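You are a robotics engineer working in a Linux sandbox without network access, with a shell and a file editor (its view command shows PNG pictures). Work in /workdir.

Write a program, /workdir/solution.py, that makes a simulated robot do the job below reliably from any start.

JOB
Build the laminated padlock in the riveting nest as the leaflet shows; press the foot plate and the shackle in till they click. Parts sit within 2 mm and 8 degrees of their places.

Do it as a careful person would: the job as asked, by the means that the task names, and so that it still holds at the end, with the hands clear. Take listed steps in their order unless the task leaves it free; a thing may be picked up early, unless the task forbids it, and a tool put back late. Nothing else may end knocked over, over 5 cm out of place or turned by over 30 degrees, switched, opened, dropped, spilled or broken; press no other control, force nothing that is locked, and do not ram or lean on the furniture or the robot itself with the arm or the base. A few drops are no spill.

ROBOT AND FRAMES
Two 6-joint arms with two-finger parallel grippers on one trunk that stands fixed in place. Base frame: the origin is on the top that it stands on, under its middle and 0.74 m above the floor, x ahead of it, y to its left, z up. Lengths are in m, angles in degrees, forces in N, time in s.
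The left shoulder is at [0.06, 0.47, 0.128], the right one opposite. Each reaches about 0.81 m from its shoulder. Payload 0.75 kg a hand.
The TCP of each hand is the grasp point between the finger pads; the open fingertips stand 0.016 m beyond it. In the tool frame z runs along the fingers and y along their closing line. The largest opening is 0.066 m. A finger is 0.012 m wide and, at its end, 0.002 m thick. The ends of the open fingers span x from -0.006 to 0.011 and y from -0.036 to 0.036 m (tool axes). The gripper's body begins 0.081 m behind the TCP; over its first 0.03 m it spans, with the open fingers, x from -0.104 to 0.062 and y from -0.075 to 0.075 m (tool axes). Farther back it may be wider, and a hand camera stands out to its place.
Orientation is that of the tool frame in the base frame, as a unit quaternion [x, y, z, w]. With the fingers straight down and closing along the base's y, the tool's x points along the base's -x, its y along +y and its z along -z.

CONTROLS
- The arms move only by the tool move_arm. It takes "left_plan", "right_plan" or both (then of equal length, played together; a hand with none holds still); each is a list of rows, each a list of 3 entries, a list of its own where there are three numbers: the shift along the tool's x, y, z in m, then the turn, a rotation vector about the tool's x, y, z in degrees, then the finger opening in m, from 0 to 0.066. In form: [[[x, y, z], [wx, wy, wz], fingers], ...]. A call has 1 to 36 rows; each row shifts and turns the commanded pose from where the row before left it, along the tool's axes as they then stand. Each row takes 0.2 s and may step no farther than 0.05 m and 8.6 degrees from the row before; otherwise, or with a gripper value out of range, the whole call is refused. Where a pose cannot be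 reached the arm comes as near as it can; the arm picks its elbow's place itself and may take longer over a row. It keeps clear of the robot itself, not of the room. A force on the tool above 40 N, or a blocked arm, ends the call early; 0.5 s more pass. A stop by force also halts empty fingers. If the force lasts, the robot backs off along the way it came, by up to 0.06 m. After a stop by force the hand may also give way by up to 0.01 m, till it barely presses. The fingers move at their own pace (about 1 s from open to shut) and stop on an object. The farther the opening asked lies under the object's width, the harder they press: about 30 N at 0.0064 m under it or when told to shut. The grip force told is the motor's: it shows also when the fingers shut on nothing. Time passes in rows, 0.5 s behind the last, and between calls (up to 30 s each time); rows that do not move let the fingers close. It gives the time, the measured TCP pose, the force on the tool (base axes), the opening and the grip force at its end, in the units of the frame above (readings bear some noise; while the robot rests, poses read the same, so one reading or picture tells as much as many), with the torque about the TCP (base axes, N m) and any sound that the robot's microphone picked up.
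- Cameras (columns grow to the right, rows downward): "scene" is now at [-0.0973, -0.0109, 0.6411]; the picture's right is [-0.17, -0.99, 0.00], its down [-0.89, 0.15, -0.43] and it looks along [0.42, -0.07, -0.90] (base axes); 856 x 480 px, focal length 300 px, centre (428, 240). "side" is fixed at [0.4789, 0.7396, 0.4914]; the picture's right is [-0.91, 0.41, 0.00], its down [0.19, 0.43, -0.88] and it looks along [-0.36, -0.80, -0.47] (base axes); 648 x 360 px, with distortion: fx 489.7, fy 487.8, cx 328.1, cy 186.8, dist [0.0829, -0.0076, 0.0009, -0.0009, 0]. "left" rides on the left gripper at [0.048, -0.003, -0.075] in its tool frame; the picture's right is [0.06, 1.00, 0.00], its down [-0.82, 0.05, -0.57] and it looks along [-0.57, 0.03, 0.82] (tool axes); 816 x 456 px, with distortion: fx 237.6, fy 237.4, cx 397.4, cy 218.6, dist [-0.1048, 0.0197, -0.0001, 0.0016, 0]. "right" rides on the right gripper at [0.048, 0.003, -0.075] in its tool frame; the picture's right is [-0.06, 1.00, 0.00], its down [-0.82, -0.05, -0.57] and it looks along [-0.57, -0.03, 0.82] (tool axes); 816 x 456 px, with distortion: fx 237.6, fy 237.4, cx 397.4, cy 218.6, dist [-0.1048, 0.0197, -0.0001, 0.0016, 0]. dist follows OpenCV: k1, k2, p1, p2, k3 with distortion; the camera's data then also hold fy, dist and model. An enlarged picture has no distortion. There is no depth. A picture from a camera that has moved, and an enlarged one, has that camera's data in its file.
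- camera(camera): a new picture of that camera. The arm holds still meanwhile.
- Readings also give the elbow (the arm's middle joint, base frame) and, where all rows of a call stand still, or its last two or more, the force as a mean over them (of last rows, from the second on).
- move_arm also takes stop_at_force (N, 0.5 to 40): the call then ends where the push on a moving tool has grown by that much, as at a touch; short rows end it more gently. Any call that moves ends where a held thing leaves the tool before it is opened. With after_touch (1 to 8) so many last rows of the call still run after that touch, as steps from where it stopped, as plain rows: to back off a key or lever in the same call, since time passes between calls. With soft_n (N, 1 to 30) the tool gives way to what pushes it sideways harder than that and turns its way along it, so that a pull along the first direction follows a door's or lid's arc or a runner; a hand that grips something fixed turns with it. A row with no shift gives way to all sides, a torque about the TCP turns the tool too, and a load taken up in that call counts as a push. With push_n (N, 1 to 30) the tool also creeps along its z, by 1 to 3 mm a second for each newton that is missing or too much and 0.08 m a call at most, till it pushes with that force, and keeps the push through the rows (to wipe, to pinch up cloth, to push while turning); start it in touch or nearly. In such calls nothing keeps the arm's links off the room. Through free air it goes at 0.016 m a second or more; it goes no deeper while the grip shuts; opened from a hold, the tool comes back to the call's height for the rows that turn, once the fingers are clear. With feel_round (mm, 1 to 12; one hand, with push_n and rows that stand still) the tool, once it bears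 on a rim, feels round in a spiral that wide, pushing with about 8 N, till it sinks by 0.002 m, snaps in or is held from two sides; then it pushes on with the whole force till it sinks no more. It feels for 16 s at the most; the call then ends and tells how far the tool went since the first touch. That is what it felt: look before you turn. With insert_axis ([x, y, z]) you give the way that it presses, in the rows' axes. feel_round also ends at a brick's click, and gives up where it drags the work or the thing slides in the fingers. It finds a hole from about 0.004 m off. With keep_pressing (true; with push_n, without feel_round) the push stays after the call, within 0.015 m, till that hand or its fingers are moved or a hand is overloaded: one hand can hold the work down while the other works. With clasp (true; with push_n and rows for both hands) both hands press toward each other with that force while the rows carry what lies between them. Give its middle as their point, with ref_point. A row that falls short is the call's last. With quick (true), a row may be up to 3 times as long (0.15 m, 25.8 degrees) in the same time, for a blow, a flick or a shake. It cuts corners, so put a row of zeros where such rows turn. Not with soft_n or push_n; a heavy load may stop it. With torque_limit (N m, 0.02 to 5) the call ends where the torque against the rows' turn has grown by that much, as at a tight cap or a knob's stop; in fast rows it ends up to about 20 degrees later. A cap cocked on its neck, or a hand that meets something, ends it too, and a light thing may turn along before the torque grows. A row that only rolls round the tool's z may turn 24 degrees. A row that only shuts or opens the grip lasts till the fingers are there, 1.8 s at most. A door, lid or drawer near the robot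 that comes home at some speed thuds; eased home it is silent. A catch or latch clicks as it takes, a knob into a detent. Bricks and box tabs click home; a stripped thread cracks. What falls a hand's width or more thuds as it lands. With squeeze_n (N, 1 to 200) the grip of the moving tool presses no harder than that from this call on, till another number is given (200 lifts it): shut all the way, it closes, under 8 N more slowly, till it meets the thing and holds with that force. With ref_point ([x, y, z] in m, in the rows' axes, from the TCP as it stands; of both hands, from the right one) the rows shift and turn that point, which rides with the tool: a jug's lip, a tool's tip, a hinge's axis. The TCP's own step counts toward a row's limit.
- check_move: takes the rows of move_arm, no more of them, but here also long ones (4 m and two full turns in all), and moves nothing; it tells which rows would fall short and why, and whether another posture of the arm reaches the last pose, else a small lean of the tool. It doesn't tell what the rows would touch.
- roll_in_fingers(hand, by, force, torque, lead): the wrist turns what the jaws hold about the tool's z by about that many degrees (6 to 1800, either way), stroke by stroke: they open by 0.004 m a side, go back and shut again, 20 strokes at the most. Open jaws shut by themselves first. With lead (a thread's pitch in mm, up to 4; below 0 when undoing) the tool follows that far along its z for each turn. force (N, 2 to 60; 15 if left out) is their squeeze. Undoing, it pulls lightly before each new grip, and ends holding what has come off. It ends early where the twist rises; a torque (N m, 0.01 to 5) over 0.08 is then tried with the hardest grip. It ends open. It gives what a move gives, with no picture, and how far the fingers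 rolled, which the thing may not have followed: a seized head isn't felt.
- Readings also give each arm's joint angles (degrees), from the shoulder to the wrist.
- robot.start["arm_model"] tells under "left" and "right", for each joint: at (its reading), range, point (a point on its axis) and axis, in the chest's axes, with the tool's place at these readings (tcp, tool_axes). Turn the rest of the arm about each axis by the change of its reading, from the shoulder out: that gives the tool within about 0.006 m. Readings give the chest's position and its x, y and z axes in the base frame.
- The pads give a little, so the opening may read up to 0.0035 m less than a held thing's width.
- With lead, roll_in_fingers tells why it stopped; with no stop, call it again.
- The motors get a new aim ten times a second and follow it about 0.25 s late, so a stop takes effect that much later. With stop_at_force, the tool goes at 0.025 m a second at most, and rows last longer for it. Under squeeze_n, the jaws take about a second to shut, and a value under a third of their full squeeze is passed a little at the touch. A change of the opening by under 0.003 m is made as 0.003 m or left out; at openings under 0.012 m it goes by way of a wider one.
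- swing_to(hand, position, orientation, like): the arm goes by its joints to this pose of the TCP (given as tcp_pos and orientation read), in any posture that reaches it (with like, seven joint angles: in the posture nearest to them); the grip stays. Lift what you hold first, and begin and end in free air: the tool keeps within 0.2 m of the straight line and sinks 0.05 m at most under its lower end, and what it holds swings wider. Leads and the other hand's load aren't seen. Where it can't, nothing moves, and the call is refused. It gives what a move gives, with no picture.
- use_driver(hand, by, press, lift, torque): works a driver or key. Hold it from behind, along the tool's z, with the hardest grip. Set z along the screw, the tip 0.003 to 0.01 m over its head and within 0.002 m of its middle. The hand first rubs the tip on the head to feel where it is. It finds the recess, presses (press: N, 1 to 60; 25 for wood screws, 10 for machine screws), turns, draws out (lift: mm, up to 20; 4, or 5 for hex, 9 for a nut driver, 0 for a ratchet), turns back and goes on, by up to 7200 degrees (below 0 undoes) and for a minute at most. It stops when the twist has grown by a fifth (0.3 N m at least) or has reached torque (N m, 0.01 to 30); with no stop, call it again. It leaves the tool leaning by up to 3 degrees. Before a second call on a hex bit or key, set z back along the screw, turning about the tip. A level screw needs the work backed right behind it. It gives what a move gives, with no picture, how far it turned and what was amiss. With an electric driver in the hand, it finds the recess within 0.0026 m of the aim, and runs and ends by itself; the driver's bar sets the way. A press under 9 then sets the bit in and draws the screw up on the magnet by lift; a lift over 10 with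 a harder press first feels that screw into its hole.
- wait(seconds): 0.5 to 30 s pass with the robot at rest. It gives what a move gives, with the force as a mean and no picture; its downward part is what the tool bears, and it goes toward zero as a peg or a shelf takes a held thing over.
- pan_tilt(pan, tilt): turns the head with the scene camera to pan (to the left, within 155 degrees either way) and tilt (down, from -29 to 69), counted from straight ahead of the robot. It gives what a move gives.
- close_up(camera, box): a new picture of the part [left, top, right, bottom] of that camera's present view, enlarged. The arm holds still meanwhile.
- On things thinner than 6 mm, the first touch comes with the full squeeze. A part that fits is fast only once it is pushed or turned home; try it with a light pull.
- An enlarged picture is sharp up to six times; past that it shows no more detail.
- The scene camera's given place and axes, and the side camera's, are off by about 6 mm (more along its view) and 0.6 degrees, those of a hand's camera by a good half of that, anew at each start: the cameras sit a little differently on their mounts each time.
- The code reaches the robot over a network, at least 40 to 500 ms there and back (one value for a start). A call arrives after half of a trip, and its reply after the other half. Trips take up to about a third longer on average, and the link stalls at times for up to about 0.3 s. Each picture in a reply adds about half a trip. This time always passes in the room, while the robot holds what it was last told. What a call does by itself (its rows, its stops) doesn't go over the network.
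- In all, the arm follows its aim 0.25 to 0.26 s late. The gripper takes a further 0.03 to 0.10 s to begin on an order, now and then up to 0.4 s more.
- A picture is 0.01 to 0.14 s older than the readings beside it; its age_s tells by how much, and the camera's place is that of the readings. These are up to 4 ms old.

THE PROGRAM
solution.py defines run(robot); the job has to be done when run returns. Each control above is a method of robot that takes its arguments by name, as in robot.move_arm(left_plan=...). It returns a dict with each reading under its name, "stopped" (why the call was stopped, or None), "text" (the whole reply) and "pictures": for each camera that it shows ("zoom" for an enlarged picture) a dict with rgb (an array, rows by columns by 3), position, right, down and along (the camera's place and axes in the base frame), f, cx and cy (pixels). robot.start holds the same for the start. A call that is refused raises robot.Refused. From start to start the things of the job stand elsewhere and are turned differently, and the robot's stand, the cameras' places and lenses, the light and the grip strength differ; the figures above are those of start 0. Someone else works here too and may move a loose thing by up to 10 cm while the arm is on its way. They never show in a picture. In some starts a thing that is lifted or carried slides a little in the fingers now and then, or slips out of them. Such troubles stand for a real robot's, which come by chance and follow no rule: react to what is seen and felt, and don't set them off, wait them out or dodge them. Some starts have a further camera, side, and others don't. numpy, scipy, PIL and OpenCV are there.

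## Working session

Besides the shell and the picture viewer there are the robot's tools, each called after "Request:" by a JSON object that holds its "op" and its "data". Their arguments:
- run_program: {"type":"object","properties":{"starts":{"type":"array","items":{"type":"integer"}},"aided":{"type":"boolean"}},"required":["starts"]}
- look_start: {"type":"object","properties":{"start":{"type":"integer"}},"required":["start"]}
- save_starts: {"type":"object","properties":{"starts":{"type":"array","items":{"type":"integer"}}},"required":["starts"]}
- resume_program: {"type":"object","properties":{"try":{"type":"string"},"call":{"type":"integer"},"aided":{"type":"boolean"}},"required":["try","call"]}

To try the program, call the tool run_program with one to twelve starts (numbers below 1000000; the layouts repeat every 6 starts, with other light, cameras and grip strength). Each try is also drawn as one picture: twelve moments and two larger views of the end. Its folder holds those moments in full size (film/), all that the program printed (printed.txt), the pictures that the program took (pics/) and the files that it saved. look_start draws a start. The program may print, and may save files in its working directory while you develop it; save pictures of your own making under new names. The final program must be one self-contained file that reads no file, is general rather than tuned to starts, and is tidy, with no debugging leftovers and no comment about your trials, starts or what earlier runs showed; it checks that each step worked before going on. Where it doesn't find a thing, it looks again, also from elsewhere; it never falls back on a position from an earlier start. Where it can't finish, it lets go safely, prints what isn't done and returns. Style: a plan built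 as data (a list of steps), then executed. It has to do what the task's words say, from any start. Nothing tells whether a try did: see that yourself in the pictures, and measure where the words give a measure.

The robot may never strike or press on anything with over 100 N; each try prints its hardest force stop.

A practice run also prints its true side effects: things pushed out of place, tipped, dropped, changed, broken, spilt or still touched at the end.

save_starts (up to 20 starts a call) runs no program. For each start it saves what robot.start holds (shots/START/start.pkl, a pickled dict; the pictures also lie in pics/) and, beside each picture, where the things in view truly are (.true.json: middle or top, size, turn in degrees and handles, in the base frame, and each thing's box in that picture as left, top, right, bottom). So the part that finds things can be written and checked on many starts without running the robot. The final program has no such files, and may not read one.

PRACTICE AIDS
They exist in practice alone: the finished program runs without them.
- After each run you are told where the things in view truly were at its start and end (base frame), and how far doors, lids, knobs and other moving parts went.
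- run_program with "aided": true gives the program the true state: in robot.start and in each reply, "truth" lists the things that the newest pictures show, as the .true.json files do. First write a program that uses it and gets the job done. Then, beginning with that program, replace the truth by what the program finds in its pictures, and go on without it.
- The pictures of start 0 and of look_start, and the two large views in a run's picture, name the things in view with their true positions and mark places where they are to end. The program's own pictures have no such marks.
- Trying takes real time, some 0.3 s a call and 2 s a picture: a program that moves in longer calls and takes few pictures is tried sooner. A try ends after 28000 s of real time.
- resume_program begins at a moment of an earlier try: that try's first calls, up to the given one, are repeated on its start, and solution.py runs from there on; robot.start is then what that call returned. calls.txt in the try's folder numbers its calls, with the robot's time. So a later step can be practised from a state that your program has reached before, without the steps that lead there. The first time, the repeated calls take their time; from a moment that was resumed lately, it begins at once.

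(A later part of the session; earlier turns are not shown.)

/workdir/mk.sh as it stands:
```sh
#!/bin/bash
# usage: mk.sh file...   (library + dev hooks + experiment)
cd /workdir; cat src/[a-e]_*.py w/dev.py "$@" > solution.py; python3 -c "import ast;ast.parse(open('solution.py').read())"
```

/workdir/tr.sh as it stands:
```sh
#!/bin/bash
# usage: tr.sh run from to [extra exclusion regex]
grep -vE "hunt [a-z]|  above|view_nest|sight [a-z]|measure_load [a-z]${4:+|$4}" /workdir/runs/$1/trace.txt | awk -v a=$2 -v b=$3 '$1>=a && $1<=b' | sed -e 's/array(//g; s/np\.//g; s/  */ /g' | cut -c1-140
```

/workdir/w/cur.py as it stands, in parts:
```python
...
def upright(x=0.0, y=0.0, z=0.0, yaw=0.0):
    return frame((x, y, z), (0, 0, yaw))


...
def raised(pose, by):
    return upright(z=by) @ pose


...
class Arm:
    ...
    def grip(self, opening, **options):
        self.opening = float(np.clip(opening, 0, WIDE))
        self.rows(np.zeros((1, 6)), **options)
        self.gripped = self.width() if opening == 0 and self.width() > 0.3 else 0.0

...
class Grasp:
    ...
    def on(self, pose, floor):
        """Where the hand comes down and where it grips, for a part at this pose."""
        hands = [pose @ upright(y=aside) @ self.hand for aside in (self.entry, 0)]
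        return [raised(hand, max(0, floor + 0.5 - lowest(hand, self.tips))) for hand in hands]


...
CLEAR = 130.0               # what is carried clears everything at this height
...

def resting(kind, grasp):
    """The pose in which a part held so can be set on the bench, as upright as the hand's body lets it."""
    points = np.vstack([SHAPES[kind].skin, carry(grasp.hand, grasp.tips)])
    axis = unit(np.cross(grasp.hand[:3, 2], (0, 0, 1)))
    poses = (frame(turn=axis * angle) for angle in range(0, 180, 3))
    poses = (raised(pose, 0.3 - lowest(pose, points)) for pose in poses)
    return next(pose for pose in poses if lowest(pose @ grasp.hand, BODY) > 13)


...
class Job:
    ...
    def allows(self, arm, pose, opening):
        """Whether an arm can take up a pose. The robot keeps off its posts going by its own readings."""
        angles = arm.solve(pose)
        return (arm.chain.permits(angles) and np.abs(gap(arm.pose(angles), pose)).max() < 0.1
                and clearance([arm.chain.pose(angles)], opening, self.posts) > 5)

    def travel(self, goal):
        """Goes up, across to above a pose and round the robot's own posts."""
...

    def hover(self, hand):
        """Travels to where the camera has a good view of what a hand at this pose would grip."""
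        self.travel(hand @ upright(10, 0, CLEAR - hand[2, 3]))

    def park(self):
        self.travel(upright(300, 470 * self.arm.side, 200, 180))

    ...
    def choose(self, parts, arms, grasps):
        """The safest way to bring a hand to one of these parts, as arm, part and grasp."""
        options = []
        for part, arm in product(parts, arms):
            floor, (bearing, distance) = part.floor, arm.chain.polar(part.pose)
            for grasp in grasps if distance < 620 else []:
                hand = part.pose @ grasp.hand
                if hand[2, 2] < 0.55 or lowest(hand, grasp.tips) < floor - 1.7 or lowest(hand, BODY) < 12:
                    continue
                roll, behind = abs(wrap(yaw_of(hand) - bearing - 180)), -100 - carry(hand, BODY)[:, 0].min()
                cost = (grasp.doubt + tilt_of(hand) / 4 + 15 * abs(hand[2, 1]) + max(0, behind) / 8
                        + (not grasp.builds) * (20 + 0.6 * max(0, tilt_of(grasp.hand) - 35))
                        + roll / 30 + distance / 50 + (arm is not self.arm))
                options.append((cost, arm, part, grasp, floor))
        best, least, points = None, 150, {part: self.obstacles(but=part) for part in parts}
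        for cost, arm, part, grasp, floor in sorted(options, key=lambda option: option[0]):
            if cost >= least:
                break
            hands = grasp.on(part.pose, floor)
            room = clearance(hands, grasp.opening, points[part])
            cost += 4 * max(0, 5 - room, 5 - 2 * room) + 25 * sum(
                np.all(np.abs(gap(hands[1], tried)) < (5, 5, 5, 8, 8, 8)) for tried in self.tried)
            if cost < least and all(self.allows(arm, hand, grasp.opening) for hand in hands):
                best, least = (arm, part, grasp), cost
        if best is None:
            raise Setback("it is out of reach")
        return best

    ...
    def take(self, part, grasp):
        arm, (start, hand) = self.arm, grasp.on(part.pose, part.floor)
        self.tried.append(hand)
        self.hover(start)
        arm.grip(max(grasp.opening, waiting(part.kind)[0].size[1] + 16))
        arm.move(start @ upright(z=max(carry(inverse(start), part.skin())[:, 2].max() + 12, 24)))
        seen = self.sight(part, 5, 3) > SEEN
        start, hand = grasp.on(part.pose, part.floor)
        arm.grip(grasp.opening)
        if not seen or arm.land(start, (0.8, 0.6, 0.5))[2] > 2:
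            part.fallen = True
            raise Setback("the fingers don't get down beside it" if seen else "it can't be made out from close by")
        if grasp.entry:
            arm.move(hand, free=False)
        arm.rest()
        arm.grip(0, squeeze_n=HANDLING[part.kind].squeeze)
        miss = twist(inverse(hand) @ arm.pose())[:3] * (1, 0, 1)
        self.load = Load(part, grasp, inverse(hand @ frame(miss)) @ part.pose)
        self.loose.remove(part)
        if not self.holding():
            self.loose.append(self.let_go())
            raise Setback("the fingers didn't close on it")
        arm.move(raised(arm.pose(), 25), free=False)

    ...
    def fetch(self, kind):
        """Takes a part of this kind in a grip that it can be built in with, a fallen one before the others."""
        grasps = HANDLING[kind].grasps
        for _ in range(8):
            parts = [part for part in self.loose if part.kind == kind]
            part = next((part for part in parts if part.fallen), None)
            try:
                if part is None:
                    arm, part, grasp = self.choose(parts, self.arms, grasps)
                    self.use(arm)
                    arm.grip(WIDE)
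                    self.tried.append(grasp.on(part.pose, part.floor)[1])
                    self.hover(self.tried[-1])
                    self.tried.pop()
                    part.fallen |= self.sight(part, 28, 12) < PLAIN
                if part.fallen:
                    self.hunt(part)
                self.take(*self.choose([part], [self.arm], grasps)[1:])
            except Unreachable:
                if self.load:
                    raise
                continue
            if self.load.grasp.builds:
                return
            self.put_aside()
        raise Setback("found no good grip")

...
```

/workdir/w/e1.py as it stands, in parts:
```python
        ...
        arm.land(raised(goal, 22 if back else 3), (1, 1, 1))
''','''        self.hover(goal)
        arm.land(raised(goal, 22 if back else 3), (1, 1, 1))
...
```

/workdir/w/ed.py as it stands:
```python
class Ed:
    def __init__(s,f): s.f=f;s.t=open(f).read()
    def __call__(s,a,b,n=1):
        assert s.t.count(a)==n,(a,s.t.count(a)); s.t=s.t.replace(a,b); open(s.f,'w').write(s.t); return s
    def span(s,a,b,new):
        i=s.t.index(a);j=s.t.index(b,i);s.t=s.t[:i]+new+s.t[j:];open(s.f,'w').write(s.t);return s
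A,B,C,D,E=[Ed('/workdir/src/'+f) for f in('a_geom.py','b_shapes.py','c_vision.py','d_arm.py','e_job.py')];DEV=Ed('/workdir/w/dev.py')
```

```bash
cd /workdir/w && cat > e2.py <<'EOF'
from ed import *
E.span('''    def hover(self, hand):''','''    def park(self):''','')
E('''def resting(kind, grasp):''','''def vantage(hand):
    """Where the camera has a good view of what a hand at this pose would grip."""
    pose = hand @ upright(10, 0, CLEAR - hand[2, 3])
    return raised(pose, CLEAR - pose[2, 3])


def resting(kind, grasp):''')
E('self.hover(start)','self.travel(vantage(start))')
E('self.hover(goal)','self.travel(vantage(goal))')
E('''                    self.tried.append(grasp.on(part.pose, part.floor)[1])
                    self.hover(self.tried[-1])
                    self.tried.pop()
''','''                    self.travel(vantage(grasp.on(part.pose, part.floor)[0]))
''')
E('''all(self.allows(arm, hand, grasp.opening) for hand in hands):''','''all(self.allows(arm, hand, grasp.opening) for hand in [*hands, vantage(hands[0])]):''')
EOF
python3 e2.py && cd .. && cat src/[a-e]_*.py > w/cur.py && cd w && python3 t33.py
```

```text
033_start22 dog 1
1.3s   left [ -5.2 360.2  -0. ] r127 roll21 lean-21 side0 rel21 w 14 False doubt 6 entry 0 room 8 posts 8 [114.8  -9.5 148.9  10.   61.4  11.3]
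1.3s   left [ -5.2 360.2  -0. ] r127 roll-18 lean-10 side0 rel11 w 8 False doubt 6 entry 0 room 7 posts 6 [128.7 -19.3 154.4   1.1  55.   -9.2]
2.1s   left [ -5.2 360.2  -0. ] r127 roll21 lean-31 side0 rel32 w 14 False doubt 6 entry 0 room 9 posts 10 [112.5   0.4 143.1  11.1  68.3   8.2]
033_start27 dog 1
0.1s   right [ 144.5 -377.2   -0. ] r125 roll-8 lean-10 side0 rel10 w 8 False doubt 0 entry 0 room 9 posts 10 [ 43.1 -19.3 155.5   1.7  53.4   1.3]
1.0s   right [ 144.5 -377.2   -0. ] r125 roll-8 lean-10 side11 rel16 w 8 False doubt 4 entry 0 room 10 posts 8 [ 58.1 -16.4 154.3  -8.6  55.4  21.8]
1.4s   right [ 144.5 -377.2   -0. ] r125 roll16 lean-21 side0 rel22 w 8 False doubt 6 entry 0 room 8 posts 7 [ 52.3  -9.2 149.6  -4.1  59.9 -10.8]
033_start28 dog 1
5.2s   left [ -8.1 371.6   0. ] r122 roll24 lean-31 side0 rel32 w 14 False doubt 10 entry 0 room 5 posts 9 [112.3   0.5 144.   11.8  67.1   8.1]
5.1s   left [ -8.1 371.6   0. ] r123 roll-14 lean-10 side11 rel16 w 8 False doubt 14 entry 0 room 5 posts 9 [115.3 -15.7 153.1  11.8  56.9 -27.7]
5.3s   left [ -8.1 371.6   0. ] r122 roll24 lean-21 side0 rel21 w 14 False doubt 10 entry 0 room 3 posts 6 [114.7  -9.5 149.6  10.6  60.5  11.3]
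033_start21 dog 1
9.7s   right [ 151.9 -413.9   -0. ] r111 roll7 lean-21 side-10 rel24 w 8 False doubt 8 entry 0 room -0 posts 13 [ 25.6  -6.9 149.    8.   60.8 -17.7]
8.9s   right [ 151.9 -413.9   -0. ] r107 roll-17 lean-31 side0 rel33 w 8 False doubt 6 entry 0 room -1 posts 6 [ 25.6   0.2 145.    7.2  66.1   5.5]
8.2s   right [ 151.9 -413.9   -0. ] r110 roll-172 lean31 side9 rel34 w 8 False doubt 8 entry 0 room -0 posts 12 [ 27.1   1.2 144.    6.6  68.1 166.1]
033_start21 latch plate 1
0.8s   left [ 68.6 321.3  18. ] r148 roll-3 lean0 side0 rel0 w 64 False doubt 12 entry -19 room 6 posts 7 [ 85.  -29.8 157.5  -0.6  54.4  -4.3]
1.3s   left [ 68.6 321.3  18. ] r148 roll-3 lean-10 side0 rel10 w 64 False doubt 12 entry -19 room 5 posts 14 [ 85.9 -19.1 151.2  -1.2  61.   -3.1]
1.9s   left [ 68.6 321.3  18. ] r148 roll-3 lean-21 side0 rel21 w 64 False doubt 12 entry -19 room 4 posts 15 [ 86.4  -9.  145.   -1.5  68.1  -2.4]
033_start24 bore plate 1
0.2s   right [  18.2 -310.    18. ] r172 roll64 lean0 side0 rel0 w 32 False doubt 4 entry 0 room 6 posts 8 [109.4 -22.3 152.3   3.   49.7 -62.9]
0.4s   right [  18.2 -310.    18. ] r172 roll-115 lean10 side0 rel10 w 32 False doubt 4 entry 0 room 5 posts 6 [118.5 -17.9 149.6  -7.2  54.8 132.6]
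0.6s   right [  18.2 -310.    18. ] r165 roll-19 lean0 side0 rel0 w 64 False doubt 12 entry -19 room 6 posts 21 [102.1 -23.3 153.1   3.3  50.2  19.7]
033_start24 bumper 1
0.0s   left [189.6 227.    0. ] r275 roll-39 lean0 side0 rel0 w 37 True doubt 0 entry 0 room 33 posts 97 [ 59.2  -0.5 133.8   5.3  46.2 -37.8]
0.1s   left [189.6 227.    0. ] r275 roll140 lean0 side0 rel0 w 37 True doubt 0 entry 0 room 31 posts 67 [ 58.8  -1.1 134.6   4.9  46.1 142. ]
0.1s   left [189.6 227.    0. ] r261 roll-42 lean0 side0 rel0 w 37 False doubt 0 entry 0 room 31 posts 82 [ 56.7  -2.7 136.5   5.3  45.6 -40.4]
033_start24 foot plate 1
0.0s   left [294.9 237.    0. ] r330 roll43 lean0 side0 rel0 w 58.4 True doubt 0 entry 0 room 108 posts 108 [ 41.5   6.2 120.8   5.1  52.4  45.4]
0.0s   left [294.9 237.    0. ] r330 roll87 lean0 side0 rel0 w 58.4 True doubt 0 entry 0 room 102 posts 137 [ 41.5   6.  121.2   5.   52.3  89. ]
0.1s   left [294.9 237.    0. ] r330 roll-92 lean0 side0 rel0 w 58.4 True doubt 0 entry 0 room 99 posts 137 [ 42.2   6.1 121.    5.2  52.5 -90.4]
033_start24 shackle 1
0.0s   left [ 16.8 144.7   6. ] r328 roll-5 lean0 side0 rel0 w 9.5 True doubt 0 entry 0 room 16 posts 19 [ 94.9   0.7 118.    5.3  60.8  -3.3]
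0.0s   left [ 16.8 144.7   6. ] r328 roll-5 lean10 side0 rel10 w 9.5 True doubt 0 entry 0 room 33 posts 35 [ 94.1  -6.1 126.8   7.   47.9  -5.1]
0.1s   left [ 16.8 144.7   6. ] r328 roll-5 lean21 side0 rel21 w 9.5 True doubt 0 entry 0 room 34 posts 51 [ 93.  -12.  135.5  10.3  34.3  -8.8]
```

```bash
cd /workdir && ./mk.sh
```

```text
(no output)
```

Request:
{"op": "run_program", "data": {"starts": [36,37,38,39,40,41,42,43,44,45,46,47]}}

```text
start 36: the program ran to its end; ended at 1118 s after 681 calls; force stops 0; side effects: none; picture: runs/037_start36/film.png
truly, at the start (base frame, m): padlock bumper middle [0.198, 0.227, 0.006], turned 78.0 degrees; bore plate middle [0.025, -0.305, 0.02], turned 175.0 degrees; bore plate middle [0.034, -0.244, 0.02], turned 170.0 degrees; bore plate middle [0.043, -0.182, 0.02], turned 173.0 degrees; bore plate middle [0.052, -0.121, 0.02], turned 169.0 degrees; latch plate middle [0.26, -0.254, 0.02], turned -167.0 degrees; latch plate middle [0.25, -0.193, 0.02], turned -172.0 degrees; latch plate middle [0.24, -0.132, 0.02], turned -169.0 degrees; shackle plate middle [0.229, -0.071, 0.02], turned -173.0 degrees; shackle plate middle [0.219, -0.01, 0.02], turned -167.0 degrees; padlock core middle [0.198, 0.064, 0.011], turned 108.0 degrees; padlock cam middle [0.106, 0.221, 0.006], turned 103.0 degrees; locking dog middle [0.159, 0.305, 0.006], turned 73.0 degrees; locking dog middle [0.028, 0.297, 0.006], turned 61.0 degrees; riveted foot plate middle [0.304, 0.237, 0.022], turned 111.0 degrees; padlock shackle middle [0.025, 0.144, 0.043], turned 77.0 degrees
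truly, at the end (base frame, m): padlock bumper middle [0.105, 0.005, 0.02], turned 90.0 degrees; bore plate middle [0.105, 0.005, 0.022], turned 90.0 degrees; bore plate middle [0.105, 0.005, 0.026], turned 90.0 degrees; bore plate middle [0.105, 0.005, 0.03], turned -90.0 degrees; bore plate middle [0.105, 0.005, 0.034], turned 90.0 degrees; latch plate middle [0.105, 0.004, 0.038], turned -90.0 degrees; latch plate middle [0.105, 0.005, 0.042], turned -90.0 degrees; latch plate middle [0.105, 0.005, 0.046], turned -90.0 degrees; shackle plate middle [0.105, 0.004, 0.05], turned -90.0 degrees; shackle plate middle [0.105, 0.004, 0.054], turned -90.0 degrees; padlock core middle [0.105, 0.005, 0.031], turned 90.0 degrees; riveted foot plate middle [0.105, 0.005, 0.038], turned 90.0 degrees; padlock shackle middle [0.105, 0.005, 0.074], turned 90.0 degrees; small thumb nut middle [0.16, -0.695, 0.006], turned 90.0 degrees; key guide middle [0.23, -0.735, 0.011], turned 86.0 degrees; small thumb nut middle [0.16, -0.755, 0.006], turned 90.0 degrees
STOPPED 243 stopped (right hand): the held thing left the tool; the commanded pose is now the measured one
put bore plate: it slipped out of the fingers
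STOPPED 511 stopped (right hand): the held thing left the tool; the commanded pose is now the measured one
put latch plate: it slipped out of the fingers
The padlock is built.

start 37: the program ran to its end; ended at 815 s after 656 calls; force stops 0; side effects: none; picture: runs/037_start37/film.png
truly, at the start (base frame, m): padlock bumper middle [0.308, 0.133, 0.006], turned 97.0 degrees; bore plate middle [0.099, -0.313, 0.02], turned -151.0 degrees; bore plate middle [0.072, -0.258, 0.02], turned -156.0 degrees; bore plate middle [0.045, -0.202, 0.02], turned -153.0 degrees; bore plate middle [0.018, -0.146, 0.02], turned -157.0 degrees; latch plate middle [0.214, -0.29, 0.02], turned -172.0 degrees; latch plate middle [0.209, -0.228, 0.02], turned -177.0 degrees; latch plate middle [0.203, -0.166, 0.02], turned -174.0 degrees; shackle plate middle [0.198, -0.105, 0.02], turned -178.0 degrees; shackle plate middle [0.193, -0.043, 0.02], turned -172.0 degrees; padlock core middle [0.09, 0.154, 0.011], turned 92.0 degrees; padlock cam middle [0.212, 0.156, 0.006], turned 120.0 degrees; locking dog middle [0.078, 0.263, 0.006], turned 59.0 degrees; locking dog middle [0.193, 0.227, 0.006], turned 75.0 degrees; riveted foot plate middle [0.15, 0.253, 0.022], turned 87.0 degrees; padlock shackle middle [-0.002, 0.246, 0.043], turned 111.0 degrees
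truly, at the end (base frame, m): padlock bumper middle [0.105, 0.005, 0.02], turned 90.0 degrees; bore plate middle [0.105, 0.005, 0.034], turned -90.0 degrees; bore plate middle [0.105, 0.005, 0.022], turned -90.0 degrees; bore plate middle [0.105, 0.005, 0.026], turned -90.0 degrees; bore plate middle [0.105, 0.005, 0.03], turned -90.0 degrees; latch plate middle [0.105, 0.005, 0.038], turned -90.0 degrees; latch plate middle [0.105, 0.005, 0.042], turned -90.0 degrees; latch plate middle [0.106, 0.005, 0.046], turned -90.0 degrees; shackle plate middle [0.105, 0.005, 0.05], turned -90.0 degrees; shackle plate middle [0.106, 0.005, 0.054], turned -90.0 degrees; padlock core middle [0.106, 0.005, 0.031], turned 90.0 degrees; padlock cam middle [0.105, 0.005, 0.042], turned 90.0 degrees; locking dog middle [0.105, 0.015, 0.042], turned 90.0 degrees; locking dog middle [0.105, -0.006, 0.042], turned 90.0 degrees; riveted foot plate middle [0.105, 0.005, 0.038], turned 90.0 degrees; padlock shackle middle [0.105, 0.005, 0.074], turned 90.0 degrees
STOPPED 540 stopped (right hand): the held thing left the tool; the commanded pose is now the measured one
put shackle plate: it slipped out of the fingers
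The padlock is built.

start 38: the program ran to its end; ended at 820 s after 619 calls; force stops 0; side effects: none; picture: runs/037_start38/film.png
truly, at the start (base frame, m): padlock bumper middle [0.133, 0.219, 0.006], turned 98.0 degrees; bore plate middle [0.064, -0.29, 0.02], turned -175.0 degrees; bore plate middle [0.062, -0.228, 0.02], turned 180.0 degrees; bore plate middle [0.06, -0.166, 0.02], turned -177.0 degrees; bore plate middle [0.058, -0.104, 0.02], turned 179.0 degrees; latch plate middle [0.297, -0.214, 0.02], turned -168.0 degrees; latch plate middle [0.287, -0.152, 0.02], turned -173.0 degrees; latch plate middle [0.277, -0.091, 0.02], turned -170.0 degrees; shackle plate middle [0.267, -0.03, 0.02], turned -174.0 degrees; shackle plate middle [0.257, 0.031, 0.02], turned -168.0 degrees; padlock core middle [0.26, 0.101, 0.011], turned 120.0 degrees; padlock cam middle [0.259, 0.23, 0.006], turned 105.0 degrees; locking dog middle [0.178, 0.323, 0.006], turned 46.0 degrees; locking dog middle [0.258, 0.306, 0.006], turned 121.0 degrees; riveted foot plate middle [0.345, 0.295, 0.022], turned 101.0 degrees; padlock shackle middle [0.003, 0.201, 0.043], turned 74.0 degrees
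truly, at the end (base frame, m): padlock bumper middle [0.155, 0.055, 0.02], turned 90.0 degrees; bore plate middle [0.156, 0.055, 0.022], turned -90.0 degrees; bore plate middle [0.156, 0.055, 0.026], turned 90.0 degrees; bore plate middle [0.156, 0.055, 0.03], turned -90.0 degrees; bore plate middle [0.155, 0.055, 0.034], turned 90.0 degrees; latch plate middle [0.155, 0.054, 0.038], turned -90.0 degrees; latch plate middle [0.155, 0.054, 0.042], turned -90.0 degrees; latch plate middle [0.155, 0.054, 0.046], turned -90.0 degrees; shackle plate middle [0.156, 0.054, 0.05], turned -90.0 degrees; shackle plate middle [0.156, 0.054, 0.054], turned -90.0 degrees; padlock core middle [0.156, 0.055, 0.031], turned 90.0 degrees; padlock cam middle [0.155, 0.055, 0.042], turned 90.0 degrees; locking dog middle [0.155, 0.044, 0.042], turned 90.0 degrees; locking dog middle [0.155, 0.065, 0.042], turned 90.0 degrees; riveted foot plate middle [0.155, 0.055, 0.038], turned 90.0 degrees; padlock shackle middle [0.155, 0.055, 0.074], turned 90.0 degrees
The padlock is built.

start 39: the program ran to its end; ended at 1738 s after 1115 calls; force stops 7, the hardest at 46 N; side effects: none; picture: runs/037_start39/film.png
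truly, at the start (base frame, m): padlock bumper middle [0.082, -0.101, 0.006], turned -102.0 degrees; bore plate middle [0.325, 0.225, 0.02], turned -2.0 degrees; bore plate middle [0.32, 0.164, 0.02], turned -7.0 degrees; bore plate middle [0.315, 0.102, 0.02], turned -4.0 degrees; bore plate middle [0.31, 0.04, 0.02], turned -8.0 degrees; latch plate middle [0.072, 0.332, 0.02], turned 0.0 degrees; latch plate middle [0.069, 0.27, 0.02], turned -5.0 degrees; latch plate middle [0.066, 0.208, 0.02], turned -2.0 degrees; shackle plate middle [0.063, 0.146, 0.02], turned -6.0 degrees; shackle plate middle [0.06, 0.084, 0.02], turned 0.0 degrees; padlock core middle [0.234, -0.131, 0.011], turned -106.0 degrees; padlock cam middle [0.272, -0.147, 0.006], turned -55.0 degrees; locking dog middle [0.114, -0.248, 0.006], turned -97.0 degrees; locking dog middle [0.155, -0.39, 0.006], turned -50.0 degrees; riveted foot plate middle [0.097, -0.315, 0.022], turned -62.0 degrees; padlock shackle middle [0.265, -0.286, 0.043], turned -112.0 degrees
truly, at the end (base frame, m): padlock bumper middle [0.195, -0.005, 0.02], turned -90.0 degrees; bore plate middle [0.196, -0.004, 0.022], turned 90.0 degrees; bore plate middle [0.196, -0.004, 0.026], turned -90.0 degrees; bore plate middle [0.187, -0.019, 0.044], turned -76.0 degrees; bore plate middle [0.235, -0.122, 0.002], turned -64.0 degrees; latch plate middle [0.072, 0.332, 0.02], turned 0.0 degrees; latch plate middle [0.069, 0.27, 0.02], turned -5.0 degrees; latch plate middle [0.066, 0.208, 0.02], turned -2.0 degrees; shackle plate middle [0.063, 0.146, 0.02], turned -6.0 degrees; shackle plate middle [0.06, 0.084, 0.02], turned 0.0 degrees; padlock core middle [0.196, -0.004, 0.031], turned -90.0 degrees; padlock cam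 middle [0.272, -0.147, 0.006], turned -55.0 degrees; locking dog middle [0.114, -0.248, 0.006], turned -97.0 degrees; locking dog middle [0.155, -0.39, 0.006], turned -50.0 degrees; riveted foot plate middle [0.195, -0.005, 0.038], turned -90.0 degrees; padlock shackle middle [0.265, -0.286, 0.043], turned -112.0 degrees
STOPPED 146 stopped (left hand): the held thing left the tool; the commanded pose is now the measured one
put bore plate: it slipped out of the fingers
STOPPED 277 stopped in row 1 (left hand): the held thing left the tool; the commanded pose is now the measured one
put bore plate: it slipped out of the fingers
put bore plate: it doesn't go in
STOPPED 405 stopped (left hand): the force on the tool passed its limit at 45 N (the readings are from after the stop); the commanded pose is now the measured one
STOPPED 407 stopped (left hand): the force on the tool passed its limit at 46 N (the readings are from after the stop); the commanded pose is now the measured one
STOPPED 409 stopped (left hand): the force on the tool passed its limit at 40 N (the readings are from after the stop); the commanded pose is now the measured one
STOPPED 443 stopped (left hand): the force on the tool passed its limit at 44 N (the readings are from after the stop); the commanded pose is now the measured one
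STOPPED 445 stopped (left hand): the force on the tool passed its limit at 45 N (the readings are from after the stop); the commanded pose is now the measured one
STOPPED 447 stopped (left hand): the force on the tool passed its limit at 43 N (the readings are from after the stop); the commanded pose is now the measured one
STOPPED 449 stopped (left hand): the force on the tool passed its limit at 45 N (the readings are from after the stop); the commanded pose is now the measured one
put bore plate: it doesn't sit in its place
put bore plate: it doesn't go in
put bore plate: it doesn't go in
put bore plate: it doesn't go in
put bore plate: it doesn't go in
put bore plate: it doesn't go in
put bore plate: it doesn't go in
STOPPED 1001 stopped (right hand): the held thing left the tool; the commanded pose is now the measured one
put bore plate: it slipped out of the fingers
put bore plate: it doesn't go in
STOPPED 1109 stopped (right hand): the held thing left the tool; the commanded pose is now the measured one
put bore plate: it slipped out of the fingers
Not done: put bore plate, put latch plate, put cam, put dog, put dog, put latch plate, put latch plate, put shackle plate, put shackle plate, put shackle, press shackle, clear

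start 40: the program ran to its end; ended at 2491 s after 1336 calls; force stops 0; side effects: none; picture: runs/037_start40/film.png
truly, at the start (base frame, m): padlock bumper middle [0.178, 0.21, 0.006], turned 103.0 degrees; bore plate middle [0.093, -0.311, 0.02], turned -143.0 degrees; bore plate middle [0.059, -0.26, 0.02], turned -148.0 degrees; bore plate middle [0.024, -0.208, 0.02], turned -145.0 degrees; bore plate middle [-0.01, -0.157, 0.02], turned -149.0 degrees; latch plate middle [0.192, -0.344, 0.02], turned 162.0 degrees; latch plate middle [0.215, -0.286, 0.02], turned 157.0 degrees; latch plate middle [0.238, -0.228, 0.02], turned 160.0 degrees; shackle plate middle [0.26, -0.171, 0.02], turned 156.0 degrees; shackle plate middle [0.283, -0.113, 0.02], turned 162.0 degrees; padlock core middle [0.108, 0.18, 0.011], turned 121.0 degrees; padlock cam middle [0.066, 0.113, 0.006], turned 118.0 degrees; locking dog middle [0.049, 0.288, 0.006], turned 70.0 degrees; locking dog middle [-0.013, 0.369, 0.006], turned 106.0 degrees; riveted foot plate middle [0.227, 0.299, 0.022], turned 87.0 degrees; padlock shackle middle [0.018, 0.197, 0.043], turned 76.0 degrees
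truly, at the end (base frame, m): padlock bumper middle [0.105, 0.005, 0.02], turned 90.0 degrees; bore plate middle [0.105, 0.005, 0.022], turned -90.0 degrees; bore plate middle [0.105, 0.005, 0.026], turned -90.0 degrees; bore plate middle [0.105, 0.005, 0.03], turned -90.0 degrees; bore plate middle [0.105, 0.005, 0.034], turned -90.0 degrees; latch plate middle [0.105, 0.005, 0.038], turned -90.0 degrees; latch plate middle [0.105, 0.005, 0.048], turned -90.0 degrees; latch plate middle [0.238, -0.228, 0.02], turned 160.0 degrees; shackle plate middle [0.105, 0.005, 0.052], turned -90.0 degrees; shackle plate middle [0.146, -0.188, 0.002], turned -119.0 degrees; padlock core middle [0.105, 0.005, 0.031], turned 90.0 degrees; padlock cam middle [0.105, 0.006, 0.042], turned -90.0 degrees; locking dog middle [0.105, 0.015, 0.042], turned 90.0 degrees; locking dog middle [0.105, -0.006, 0.043], turned -90.0 degrees; riveted foot plate middle [0.105, 0.005, 0.038], turned 90.0 degrees; padlock shackle middle [0.048, 0.189, 0.024], turned 78.0 degrees
put dog: the fingers don't get down beside it
put latch plate: it doesn't go down
put latch plate: it doesn't go down
put latch plate: it doesn't go down
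put latch plate: it doesn't go down
put latch plate: it doesn't go down
put latch plate: it doesn't sit in its place
put shackle plate: it doesn't go down
put shackle: it doesn't go down
put shackle: the fingers didn't close on it
put shackle: the fingers didn't close on it
put shackle: it is out of reach
put shackle: the fingers didn't close on it
put shackle: it is out of reach
put shackle: it is out of reach
put shackle: the fingers didn't close on it
Not done: put shackle, press shackle, clear

start 41: the program ran to its end; ended at 1055 s after 744 calls; force stops 0; side effects: none; picture: runs/037_start41/film.png
truly, at the start (base frame, m): padlock bumper middle [0.299, 0.078, 0.006], turned 116.0 degrees; bore plate middle [0.014, -0.298, 0.02], turned 176.0 degrees; bore plate middle [0.021, -0.237, 0.02], turned 171.0 degrees; bore plate middle [0.028, -0.175, 0.02], turned 174.0 degrees; bore plate middle [0.036, -0.114, 0.02], turned 170.0 degrees; latch plate middle [0.29, -0.409, 0.02], turned -162.0 degrees; latch plate middle [0.274, -0.349, 0.02], turned -167.0 degrees; latch plate middle [0.258, -0.289, 0.02], turned -164.0 degrees; shackle plate middle [0.242, -0.229, 0.02], turned -168.0 degrees; shackle plate middle [0.227, -0.169, 0.02], turned -162.0 degrees; padlock core middle [-0.008, 0.168, 0.011], turned 61.0 degrees; padlock cam middle [0.21, 0.226, 0.006], turned 115.0 degrees; locking dog middle [0.151, 0.258, 0.006], turned 72.0 degrees; locking dog middle [-0.024, 0.249, 0.006], turned 114.0 degrees; riveted foot plate middle [0.278, 0.182, 0.022], turned 70.0 degrees; padlock shackle middle [0.047, 0.278, 0.043], turned 96.0 degrees
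truly, at the end (base frame, m): padlock bumper middle [0.105, 0.005, 0.02], turned 90.0 degrees; bore plate middle [0.105, 0.005, 0.022], turned 90.0 degrees; bore plate middle [0.105, 0.005, 0.026], turned 90.0 degrees; bore plate middle [0.106, 0.004, 0.03], turned -90.0 degrees; bore plate middle [0.105, 0.004, 0.034], turned 90.0 degrees; latch plate middle [0.105, 0.004, 0.038], turned -90.0 degrees; latch plate middle [0.105, 0.005, 0.042], turned -90.0 degrees; latch plate middle [0.105, 0.005, 0.046], turned -90.0 degrees; shackle plate middle [0.106, 0.005, 0.05], turned -90.0 degrees; shackle plate middle [0.105, 0.005, 0.054], turned -90.0 degrees; padlock core middle [0.105, 0.004, 0.031], turned 90.0 degrees; padlock cam middle [0.105, 0.005, 0.042], turned 90.0 degrees; locking dog middle [0.105, 0.015, 0.042], turned 90.0 degrees; locking dog middle [0.105, -0.006, 0.042], turned 90.0 degrees; riveted foot plate middle [0.105, 0.005, 0.038], turned 90.0 degrees; padlock shackle middle [0.105, 0.005, 0.074], turned 90.0 degrees
put foot plate: it can't be made out from close by
STOPPED 251 stopped (right hand): the held thing left the tool; the commanded pose is now the measured one
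put bore plate: it slipped out of the fingers
STOPPED 329 stopped (right hand): the held thing left the tool; the commanded pose is now the measured one
put bore plate: it slipped out of the fingers
STOPPED 393 stopped (right hand): the held thing left the tool; the commanded pose is now the measured one
put latch plate: it slipped out of the fingers
The padlock is built.

start 42: the program ran to its end; ended at 690 s after 639 calls; force stops 0; side effects: none; picture: runs/037_start42/film.png
truly, at the start (base frame, m): padlock bumper middle [0.198, 0.227, 0.006], turned 78.0 degrees; bore plate middle [0.025, -0.305, 0.02], turned 175.0 degrees; bore plate middle [0.034, -0.244, 0.02], turned 170.0 degrees; bore plate middle [0.043, -0.182, 0.02], turned 173.0 degrees; bore plate middle [0.052, -0.121, 0.02], turned 169.0 degrees; latch plate middle [0.26, -0.254, 0.02], turned -167.0 degrees; latch plate middle [0.25, -0.193, 0.02], turned -172.0 degrees; latch plate middle [0.24, -0.132, 0.02], turned -169.0 degrees; shackle plate middle [0.229, -0.071, 0.02], turned -173.0 degrees; shackle plate middle [0.219, -0.01, 0.02], turned -167.0 degrees; padlock core middle [0.198, 0.064, 0.011], turned 108.0 degrees; padlock cam middle [0.106, 0.221, 0.006], turned 103.0 degrees; locking dog middle [0.159, 0.305, 0.006], turned 73.0 degrees; locking dog middle [0.028, 0.297, 0.006], turned 61.0 degrees; riveted foot plate middle [0.304, 0.237, 0.022], turned 111.0 degrees; padlock shackle middle [0.025, 0.144, 0.043], turned 77.0 degrees
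truly, at the end (base frame, m): padlock bumper middle [0.105, 0.005, 0.02], turned 90.0 degrees; bore plate middle [0.105, 0.005, 0.034], turned 90.0 degrees; bore plate middle [0.105, 0.005, 0.022], turned 90.0 degrees; bore plate middle [0.105, 0.005, 0.026], turned 90.0 degrees; bore plate middle [0.105, 0.005, 0.03], turned 90.0 degrees; latch plate middle [0.105, 0.004, 0.038], turned -90.0 degrees; latch plate middle [0.105, 0.005, 0.042], turned -90.0 degrees; latch plate middle [0.105, 0.005, 0.046], turned -90.0 degrees; shackle plate middle [0.105, 0.005, 0.05], turned -90.0 degrees; shackle plate middle [0.105, 0.005, 0.054], turned -90.0 degrees; padlock core middle [0.105, 0.005, 0.031], turned 90.0 degrees; padlock cam middle [0.105, 0.005, 0.042], turned 91.0 degrees; locking dog middle [0.105, -0.006, 0.042], turned 90.0 degrees; locking dog middle [0.105, 0.015, 0.042], turned 90.0 degrees; riveted foot plate middle [0.105, 0.005, 0.038], turned 90.0 degrees; padlock shackle middle [0.105, 0.005, 0.074], turned 90.0 degrees
The padlock is built.

start 43: the program ran to its end; ended at 664 s after 589 calls; force stops 0; side effects: none; picture: runs/037_start43/film.png
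truly, at the start (base frame, m): padlock bumper middle [0.308, 0.133, 0.006], turned 97.0 degrees; bore plate middle [0.099, -0.313, 0.02], turned -151.0 degrees; bore plate middle [0.072, -0.258, 0.02], turned -156.0 degrees; bore plate middle [0.045, -0.202, 0.02], turned -153.0 degrees; bore plate middle [0.018, -0.146, 0.02], turned -157.0 degrees; latch plate middle [0.214, -0.29, 0.02], turned -172.0 degrees; latch plate middle [0.209, -0.228, 0.02], turned -177.0 degrees; latch plate middle [0.203, -0.166, 0.02], turned -174.0 degrees; shackle plate middle [0.198, -0.105, 0.02], turned -178.0 degrees; shackle plate middle [0.193, -0.043, 0.02], turned -172.0 degrees; padlock core middle [0.09, 0.154, 0.011], turned 92.0 degrees; padlock cam middle [0.212, 0.156, 0.006], turned 120.0 degrees; locking dog middle [0.078, 0.263, 0.006], turned 59.0 degrees; locking dog middle [0.193, 0.227, 0.006], turned 75.0 degrees; riveted foot plate middle [0.15, 0.253, 0.022], turned 87.0 degrees; padlock shackle middle [-0.002, 0.246, 0.043], turned 111.0 degrees
truly, at the end (base frame, m): padlock bumper middle [0.105, 0.005, 0.02], turned 90.0 degrees; bore plate middle [0.105, 0.004, 0.035], turned -90.0 degrees; bore plate middle [0.105, 0.005, 0.023], turned -90.0 degrees; bore plate middle [0.105, 0.005, 0.027], turned -90.0 degrees; bore plate middle [0.106, 0.005, 0.031], turned -90.0 degrees; latch plate middle [0.105, 0.004, 0.039], turned -90.0 degrees; latch plate middle [0.106, 0.005, 0.043], turned -90.0 degrees; latch plate middle [0.105, 0.005, 0.047], turned -90.0 degrees; shackle plate middle [0.105, 0.004, 0.051], turned -90.0 degrees; shackle plate middle [0.105, 0.004, 0.055], turned -90.0 degrees; padlock core middle [0.105, 0.005, 0.031], turned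 90.0 degrees; padlock cam middle [0.105, 0.005, 0.042], turned 90.0 degrees; locking dog middle [0.105, 0.015, 0.042], turned 90.0 degrees; locking dog middle [0.105, -0.006, 0.042], turned 90.0 degrees; riveted foot plate middle [0.105, 0.005, 0.038], turned 90.0 degrees; padlock shackle middle [0.105, 0.005, 0.074], turned 90.0 degrees
The padlock is built.

start 44: the program ran to its end; ended at 783 s after 627 calls; force stops 0; side effects: none; picture: runs/037_start44/film.png
truly, at the start (base frame, m): padlock bumper middle [0.133, 0.219, 0.006], turned 98.0 degrees; bore plate middle [0.064, -0.29, 0.02], turned -175.0 degrees; bore plate middle [0.062, -0.228, 0.02], turned 180.0 degrees; bore plate middle [0.06, -0.166, 0.02], turned -177.0 degrees; bore plate middle [0.058, -0.104, 0.02], turned 179.0 degrees; latch plate middle [0.297, -0.214, 0.02], turned -168.0 degrees; latch plate middle [0.287, -0.152, 0.02], turned -173.0 degrees; latch plate middle [0.277, -0.091, 0.02], turned -170.0 degrees; shackle plate middle [0.267, -0.03, 0.02], turned -174.0 degrees; shackle plate middle [0.257, 0.031, 0.02], turned -168.0 degrees; padlock core middle [0.26, 0.101, 0.011], turned 120.0 degrees; padlock cam middle [0.259, 0.23, 0.006], turned 105.0 degrees; locking dog middle [0.178, 0.323, 0.006], turned 46.0 degrees; locking dog middle [0.258, 0.306, 0.006], turned 121.0 degrees; riveted foot plate middle [0.345, 0.295, 0.022], turned 101.0 degrees; padlock shackle middle [0.003, 0.201, 0.043], turned 74.0 degrees
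truly, at the end (base frame, m): padlock bumper middle [0.155, 0.055, 0.02], turned 90.0 degrees; bore plate middle [0.155, 0.055, 0.023], turned -90.0 degrees; bore plate middle [0.155, 0.055, 0.027], turned 90.0 degrees; bore plate middle [0.155, 0.055, 0.031], turned -90.0 degrees; bore plate middle [0.155, 0.055, 0.035], turned 90.0 degrees; latch plate middle [0.155, 0.055, 0.039], turned -90.0 degrees; latch plate middle [0.156, 0.054, 0.043], turned -90.0 degrees; latch plate middle [0.155, 0.054, 0.047], turned -90.0 degrees; shackle plate middle [0.156, 0.054, 0.051], turned -90.0 degrees; shackle plate middle [0.156, 0.054, 0.055], turned -90.0 degrees; padlock core middle [0.155, 0.055, 0.031], turned 90.0 degrees; padlock cam middle [0.155, 0.055, 0.042], turned 90.0 degrees; locking dog middle [0.155, 0.044, 0.042], turned 90.0 degrees; locking dog middle [0.156, 0.065, 0.042], turned 90.0 degrees; riveted foot plate middle [0.155, 0.055, 0.038], turned 90.0 degrees; padlock shackle middle [0.155, 0.055, 0.074], turned 90.0 degrees
The padlock is built.

start 45: the program ran to its end; ended at 1206 s after 770 calls; force stops 2, the hardest at 48 N; side effects: none; picture: runs/037_start45/film.png
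truly, at the start (base frame, m): padlock bumper middle [0.082, -0.101, 0.006], turned -102.0 degrees; bore plate middle [0.325, 0.226, 0.02], turned -2.0 degrees; bore plate middle [0.32, 0.164, 0.02], turned -7.0 degrees; bore plate middle [0.315, 0.102, 0.02], turned -4.0 degrees; bore plate middle [0.31, 0.04, 0.02], turned -8.0 degrees; latch plate middle [0.072, 0.332, 0.02], turned 0.0 degrees; latch plate middle [0.069, 0.27, 0.02], turned -5.0 degrees; latch plate middle [0.066, 0.208, 0.02], turned -2.0 degrees; shackle plate middle [0.063, 0.146, 0.02], turned -6.0 degrees; shackle plate middle [0.06, 0.084, 0.02], turned 0.0 degrees; padlock core middle [0.234, -0.131, 0.011], turned -106.0 degrees; padlock cam middle [0.272, -0.147, 0.006], turned -55.0 degrees; locking dog middle [0.114, -0.248, 0.006], turned -97.0 degrees; locking dog middle [0.155, -0.39, 0.006], turned -50.0 degrees; riveted foot plate middle [0.097, -0.315, 0.022], turned -62.0 degrees; padlock shackle middle [0.265, -0.286, 0.043], turned -112.0 degrees
truly, at the end (base frame, m): padlock bumper middle [0.195, -0.005, 0.02], turned -90.0 degrees; bore plate middle [0.195, -0.005, 0.022], turned -90.0 degrees; bore plate middle [0.195, -0.005, 0.026], turned -90.0 degrees; bore plate middle [0.195, -0.005, 0.03], turned -90.0 degrees; bore plate middle [0.195, -0.005, 0.034], turned -90.0 degrees; latch plate middle [0.195, -0.005, 0.046], turned 90.0 degrees; latch plate middle [0.195, -0.004, 0.038], turned -90.0 degrees; latch plate middle [0.195, -0.005, 0.042], turned -90.0 degrees; shackle plate middle [0.195, -0.005, 0.05], turned -90.0 degrees; shackle plate middle [0.195, -0.005, 0.054], turned -90.0 degrees; padlock core middle [0.195, -0.005, 0.031], turned -90.0 degrees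; padlock cam middle [0.195, -0.005, 0.042], turned -90.0 degrees; locking dog middle [0.195, 0.006, 0.042], turned -90.0 degrees; riveted foot plate middle [0.195, -0.005, 0.038], turned -90.0 degrees; padlock shackle middle [0.195, -0.005, 0.074], turned -90.0 degrees; shackle stand middle [0.265, -0.287, 0.012], turned -112.0 degrees
put dog: the fingers don't get down beside it
STOPPED 461 stopped (right hand): the force on the tool passed its limit at 40 N (the readings are from after the stop); the commanded pose is now the measured one
STOPPED 465 stopped (right hand): the force on the tool passed its limit at 48 N (the readings are from after the stop); the commanded pose is now the measured one
put dog: the fingers don't get down beside it
The padlock is built.

start 46: the program ran to its end; ended at 2220 s after 935 calls; force stops 0; side effects: none; picture: runs/037_start46/film.png
truly, at the start (base frame, m): padlock bumper middle [0.178, 0.21, 0.006], turned 103.0 degrees; bore plate middle [0.093, -0.311, 0.02], turned -143.0 degrees; bore plate middle [0.059, -0.26, 0.02], turned -148.0 degrees; bore plate middle [0.024, -0.208, 0.02], turned -145.0 degrees; bore plate middle [-0.01, -0.157, 0.02], turned -149.0 degrees; latch plate middle [0.192, -0.344, 0.02], turned 162.0 degrees; latch plate middle [0.215, -0.286, 0.02], turned 157.0 degrees; latch plate middle [0.238, -0.228, 0.02], turned 160.0 degrees; shackle plate middle [0.26, -0.171, 0.02], turned 156.0 degrees; shackle plate middle [0.283, -0.113, 0.02], turned 162.0 degrees; padlock core middle [0.108, 0.18, 0.011], turned 121.0 degrees; padlock cam middle [0.066, 0.113, 0.006], turned 118.0 degrees; locking dog middle [0.049, 0.288, 0.006], turned 70.0 degrees; locking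 dog middle [-0.013, 0.369, 0.006], turned 106.0 degrees; riveted foot plate middle [0.227, 0.299, 0.022], turned 87.0 degrees; padlock shackle middle [0.018, 0.197, 0.043], turned 76.0 degrees
truly, at the end (base frame, m): 
put dog: the fingers don't get down beside it
put latch plate: it doesn't go down
STOPPED 610 stopped in row 1 (right hand): the held thing left the tool; the commanded pose is now the measured one
put latch plate: it slipped out of the fingers
put latch plate: it doesn't go down
STOPPED 725 stopped (right hand): the held thing left the tool; the commanded pose is now the measured one
put latch plate: it slipped out of the fingers
STOPPED 751 stopped (right hand): the held thing left the tool; the commanded pose is now the measured one
put latch plate: it slipped out of the fingers
put latch plate: it can't be made out from close by
put latch plate: it can't be made out from close by
put latch plate: it can't be made out from close by
put latch plate: it can't be made out from close by
put latch plate: it can't be made out from close by
put latch plate: it can't be made out from close by
put latch plate: it can't be made out from close by
Not done: put latch plate, put shackle plate, put shackle plate, put shackle, press shackle, clear

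start 47: the program ran to its end; ended at 1167 s after 721 calls; force stops 0; side effects: none; picture: runs/037_start47/film.png
truly, at the start (base frame, m): padlock bumper middle [0.299, 0.078, 0.006], turned 116.0 degrees; bore plate middle [0.014, -0.298, 0.02], turned 176.0 degrees; bore plate middle [0.021, -0.237, 0.02], turned 171.0 degrees; bore plate middle [0.028, -0.175, 0.02], turned 174.0 degrees; bore plate middle [0.036, -0.114, 0.02], turned 170.0 degrees; latch plate middle [0.29, -0.409, 0.02], turned -162.0 degrees; latch plate middle [0.274, -0.349, 0.02], turned -167.0 degrees; latch plate middle [0.258, -0.289, 0.02], turned -164.0 degrees; shackle plate middle [0.242, -0.229, 0.02], turned -168.0 degrees; shackle plate middle [0.227, -0.169, 0.02], turned -162.0 degrees; padlock core middle [-0.008, 0.168, 0.011], turned 61.0 degrees; padlock cam middle [0.21, 0.226, 0.006], turned 115.0 degrees; locking dog middle [0.151, 0.258, 0.006], turned 72.0 degrees; locking dog middle [-0.024, 0.249, 0.006], turned 114.0 degrees; riveted foot plate middle [0.278, 0.182, 0.022], turned 70.0 degrees; padlock shackle middle [0.047, 0.278, 0.043], turned 96.0 degrees
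truly, at the end (base frame, m): padlock bumper middle [0.105, 0.005, 0.02], turned 90.0 degrees; bore plate middle [0.105, 0.005, 0.022], turned 90.0 degrees; bore plate middle [0.105, 0.005, 0.026], turned 90.0 degrees; bore plate middle [0.105, 0.005, 0.03], turned 90.0 degrees; bore plate middle [0.105, 0.005, 0.034], turned 90.0 degrees; latch plate middle [0.105, 0.005, 0.038], turned -90.0 degrees; latch plate middle [0.105, 0.005, 0.042], turned -90.0 degrees; latch plate middle [0.105, 0.005, 0.046], turned -90.0 degrees; shackle plate middle [0.105, 0.005, 0.05], turned 90.0 degrees; shackle plate middle [0.105, 0.005, 0.054], turned -90.0 degrees; padlock core middle [0.105, 0.005, 0.031], turned 90.0 degrees; padlock cam middle [0.105, 0.005, 0.042], turned 90.0 degrees; locking dog middle [0.105, 0.015, 0.042], turned 90.0 degrees; locking dog middle [0.105, -0.006, 0.042], turned 90.0 degrees; riveted foot plate middle [0.105, 0.005, 0.038], turned 90.0 degrees; padlock shackle middle [0.105, 0.005, 0.074], turned 90.0 degrees
STOPPED 76 stopped (left hand): the held thing left the tool; the commanded pose is now the measured one
put foot plate: it slipped out of the fingers
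STOPPED 189 stopped in row 1 (right hand): the held thing left the tool; the commanded pose is now the measured one
put bore plate: it slipped out of the fingers
put cam: it can't be made out from close by
put cam: it can't be made out from close by
STOPPED 605 stopped (right hand): the held thing left the tool; the commanded pose is now the measured one
put shackle plate: it slipped out of the fingers
The padlock is built.
```

```bash
cd /workdir; grep STEP runs/037_start40/trace.txt | tr '\n' ';' | cut -c1-1200; echo; ./tr.sh 037_start40 370 560 "confirm|survey|HEARD" | head -90
```

```text
0 STEP 0 survey  0.0 t=0 cpu=0;10 STEP 1 calibrate  0.0 t=6 cpu=24;30 STEP 2 put bumper 14 t=54 cpu=29;58 STEP 3 put foot plate 16.5 t=78 cpu=31;89 STEP 4 press foot plate 16.5 t=106 cpu=33;97 STEP 5 put bore plate 20.5 t=117 cpu=33;133 STEP 6 put bore plate 24.5 t=150 cpu=35;164 STEP 7 put core 20.5 t=179 cpu=38;200 STEP 8 put bore plate 28.5 t=213 cpu=40;235 STEP 9 put bore plate 32.5 t=253 cpu=42;280 STEP 10 put latch plate 36.5 t=291 cpu=45;309 STEP 11 put cam 36.5 t=317 cpu=48;346 STEP 12 put dog 36.5 t=357 cpu=51;378 STEP 13 put dog 36.5 t=387 cpu=54;471 STEP 14 put latch plate 40.5 t=598 cpu=186;929 STEP 15 put latch plate 44.5 t=1237 cpu=278;973 STEP 16 put shackle plate 48.5 t=1286 cpu=281;1013 STEP 17 put shackle plate 52.5 t=1335 cpu=284;1075 STEP 18 put shackle 38 t=1418 cpu=287;1331 STEP 20 clear  0.0 t=2483 cpu=3390;

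371 land [-0.2 0.1 -0.3]
378 inspect dog 0.81 [ 0.3 -0.3 -1.7 0.4 0.2 -0.1]
378 STEP 13 put dog 36.5 t=387 cpu=54
383 sight ('dog', '0.89', [-20.1, 377.8, -6. ]), False_)
383 TAKE left dog [-20.1 377.8 -6. ] r122 roll-7 lean-10 side11 rel16 w 8 False doubt 10 room 6
387 sight ('dog', '0.78', [-18.1, 376.8, 0.2]), False_)
390 land [-0.5 0.5 0.2]
397 land [ 0.2 -0.3 -0.2]
401 put_aside ([200. , 220. , 0.3]), 'tilt 0')
405 sight ('dog', '0.37', [200. , 220. , 0.3]), False_)
410 hunt ('dog', [200.7, 218.2, -9. ]), 'tilt 2')
410 TAKE left dog [200.7 218.2 -9. ] r288 roll88 lean-1 side0 rel0 w 14 True doubt 0 room 88
414 sight ('dog', '0.81', [200.6, 221.9, -6.8]), True_)
423 land [0.6 1.4 2.9]
423 SETBACK the fingers don't get down beside it
432 inspect dog 0.63 [ 0.5 -0.2 2.7 0.1 0.1 -0.2]
439 hunt ('dog', [200.3, 218.3, -8.9]), 'tilt 2')
439 TAKE left dog [200.3 218.3 -8.9] r288 roll-92 lean2 side0 rel0 w 14 True doubt 0 room 75
443 sight ('dog', '0.88', [197.5, 219.1, -1.8]), True)
450 land [ 0.4 0.4 -0.5]
457 measure_load ([-0.9, 0. , -0.1, -0.1, -0.3, -0.1]), 12.9)
458 find_seat latch plate 0.77 [ 0.1 -0.1 0.5 -0. 0. -0.1]
458 find_seat latch plate 0.77 [ 0.1 -0.1 0.5 -0. 0. -0.1]
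464 land [ 0.2 0. -0.7]
471 inspect dog 0.71 [ 0.1 -0.1 0.3 0. 0.3 -0. ]
471 STEP 14 put latch plate 40.5 t=598 cpu=186
478 land [-0.1 -0.5 0.1]
482 shake ((1.5,), {})
490 sight ('latch plate', '0.93', [ 207.7, -279.4, 19.1]), False_)
490 TAKE right latch plate [ 207.7 -279.4 19.1] r241 roll-76 lean0 side0 rel0 w 32 True doubt 0 room 5
494 sight ('latch plate', '0.88', [ 208.4, -279.1, 18.9]), False_)
497 land [0.4 0. 0.5]
504 measure_load ([-1. , 0. , -0.1, -0.3, 0.5, 0.1]), 30.7)
507 land [ 0.3 0.2 -0.4]
511 shake ((1.0,), {})
514 shake ((1.125,), {})
517 shake ((1.25,), {})
520 shake ((1.375,), {})
523 shake ((1.5,), {})
526 shake ((1.625,), {})
529 shake ((1.75,), {})
532 shake ((1.875,), {})
533 SETBACK it doesn't go down
537 land [-0.3 -0.8 0.5]
541 put_aside ([ 140. , -180. , 0.3]), 'tilt 0')
550 inspect latch plate 0.47 [-0.3 0.2 -0.2 -0.3 0.3 0.1]
```

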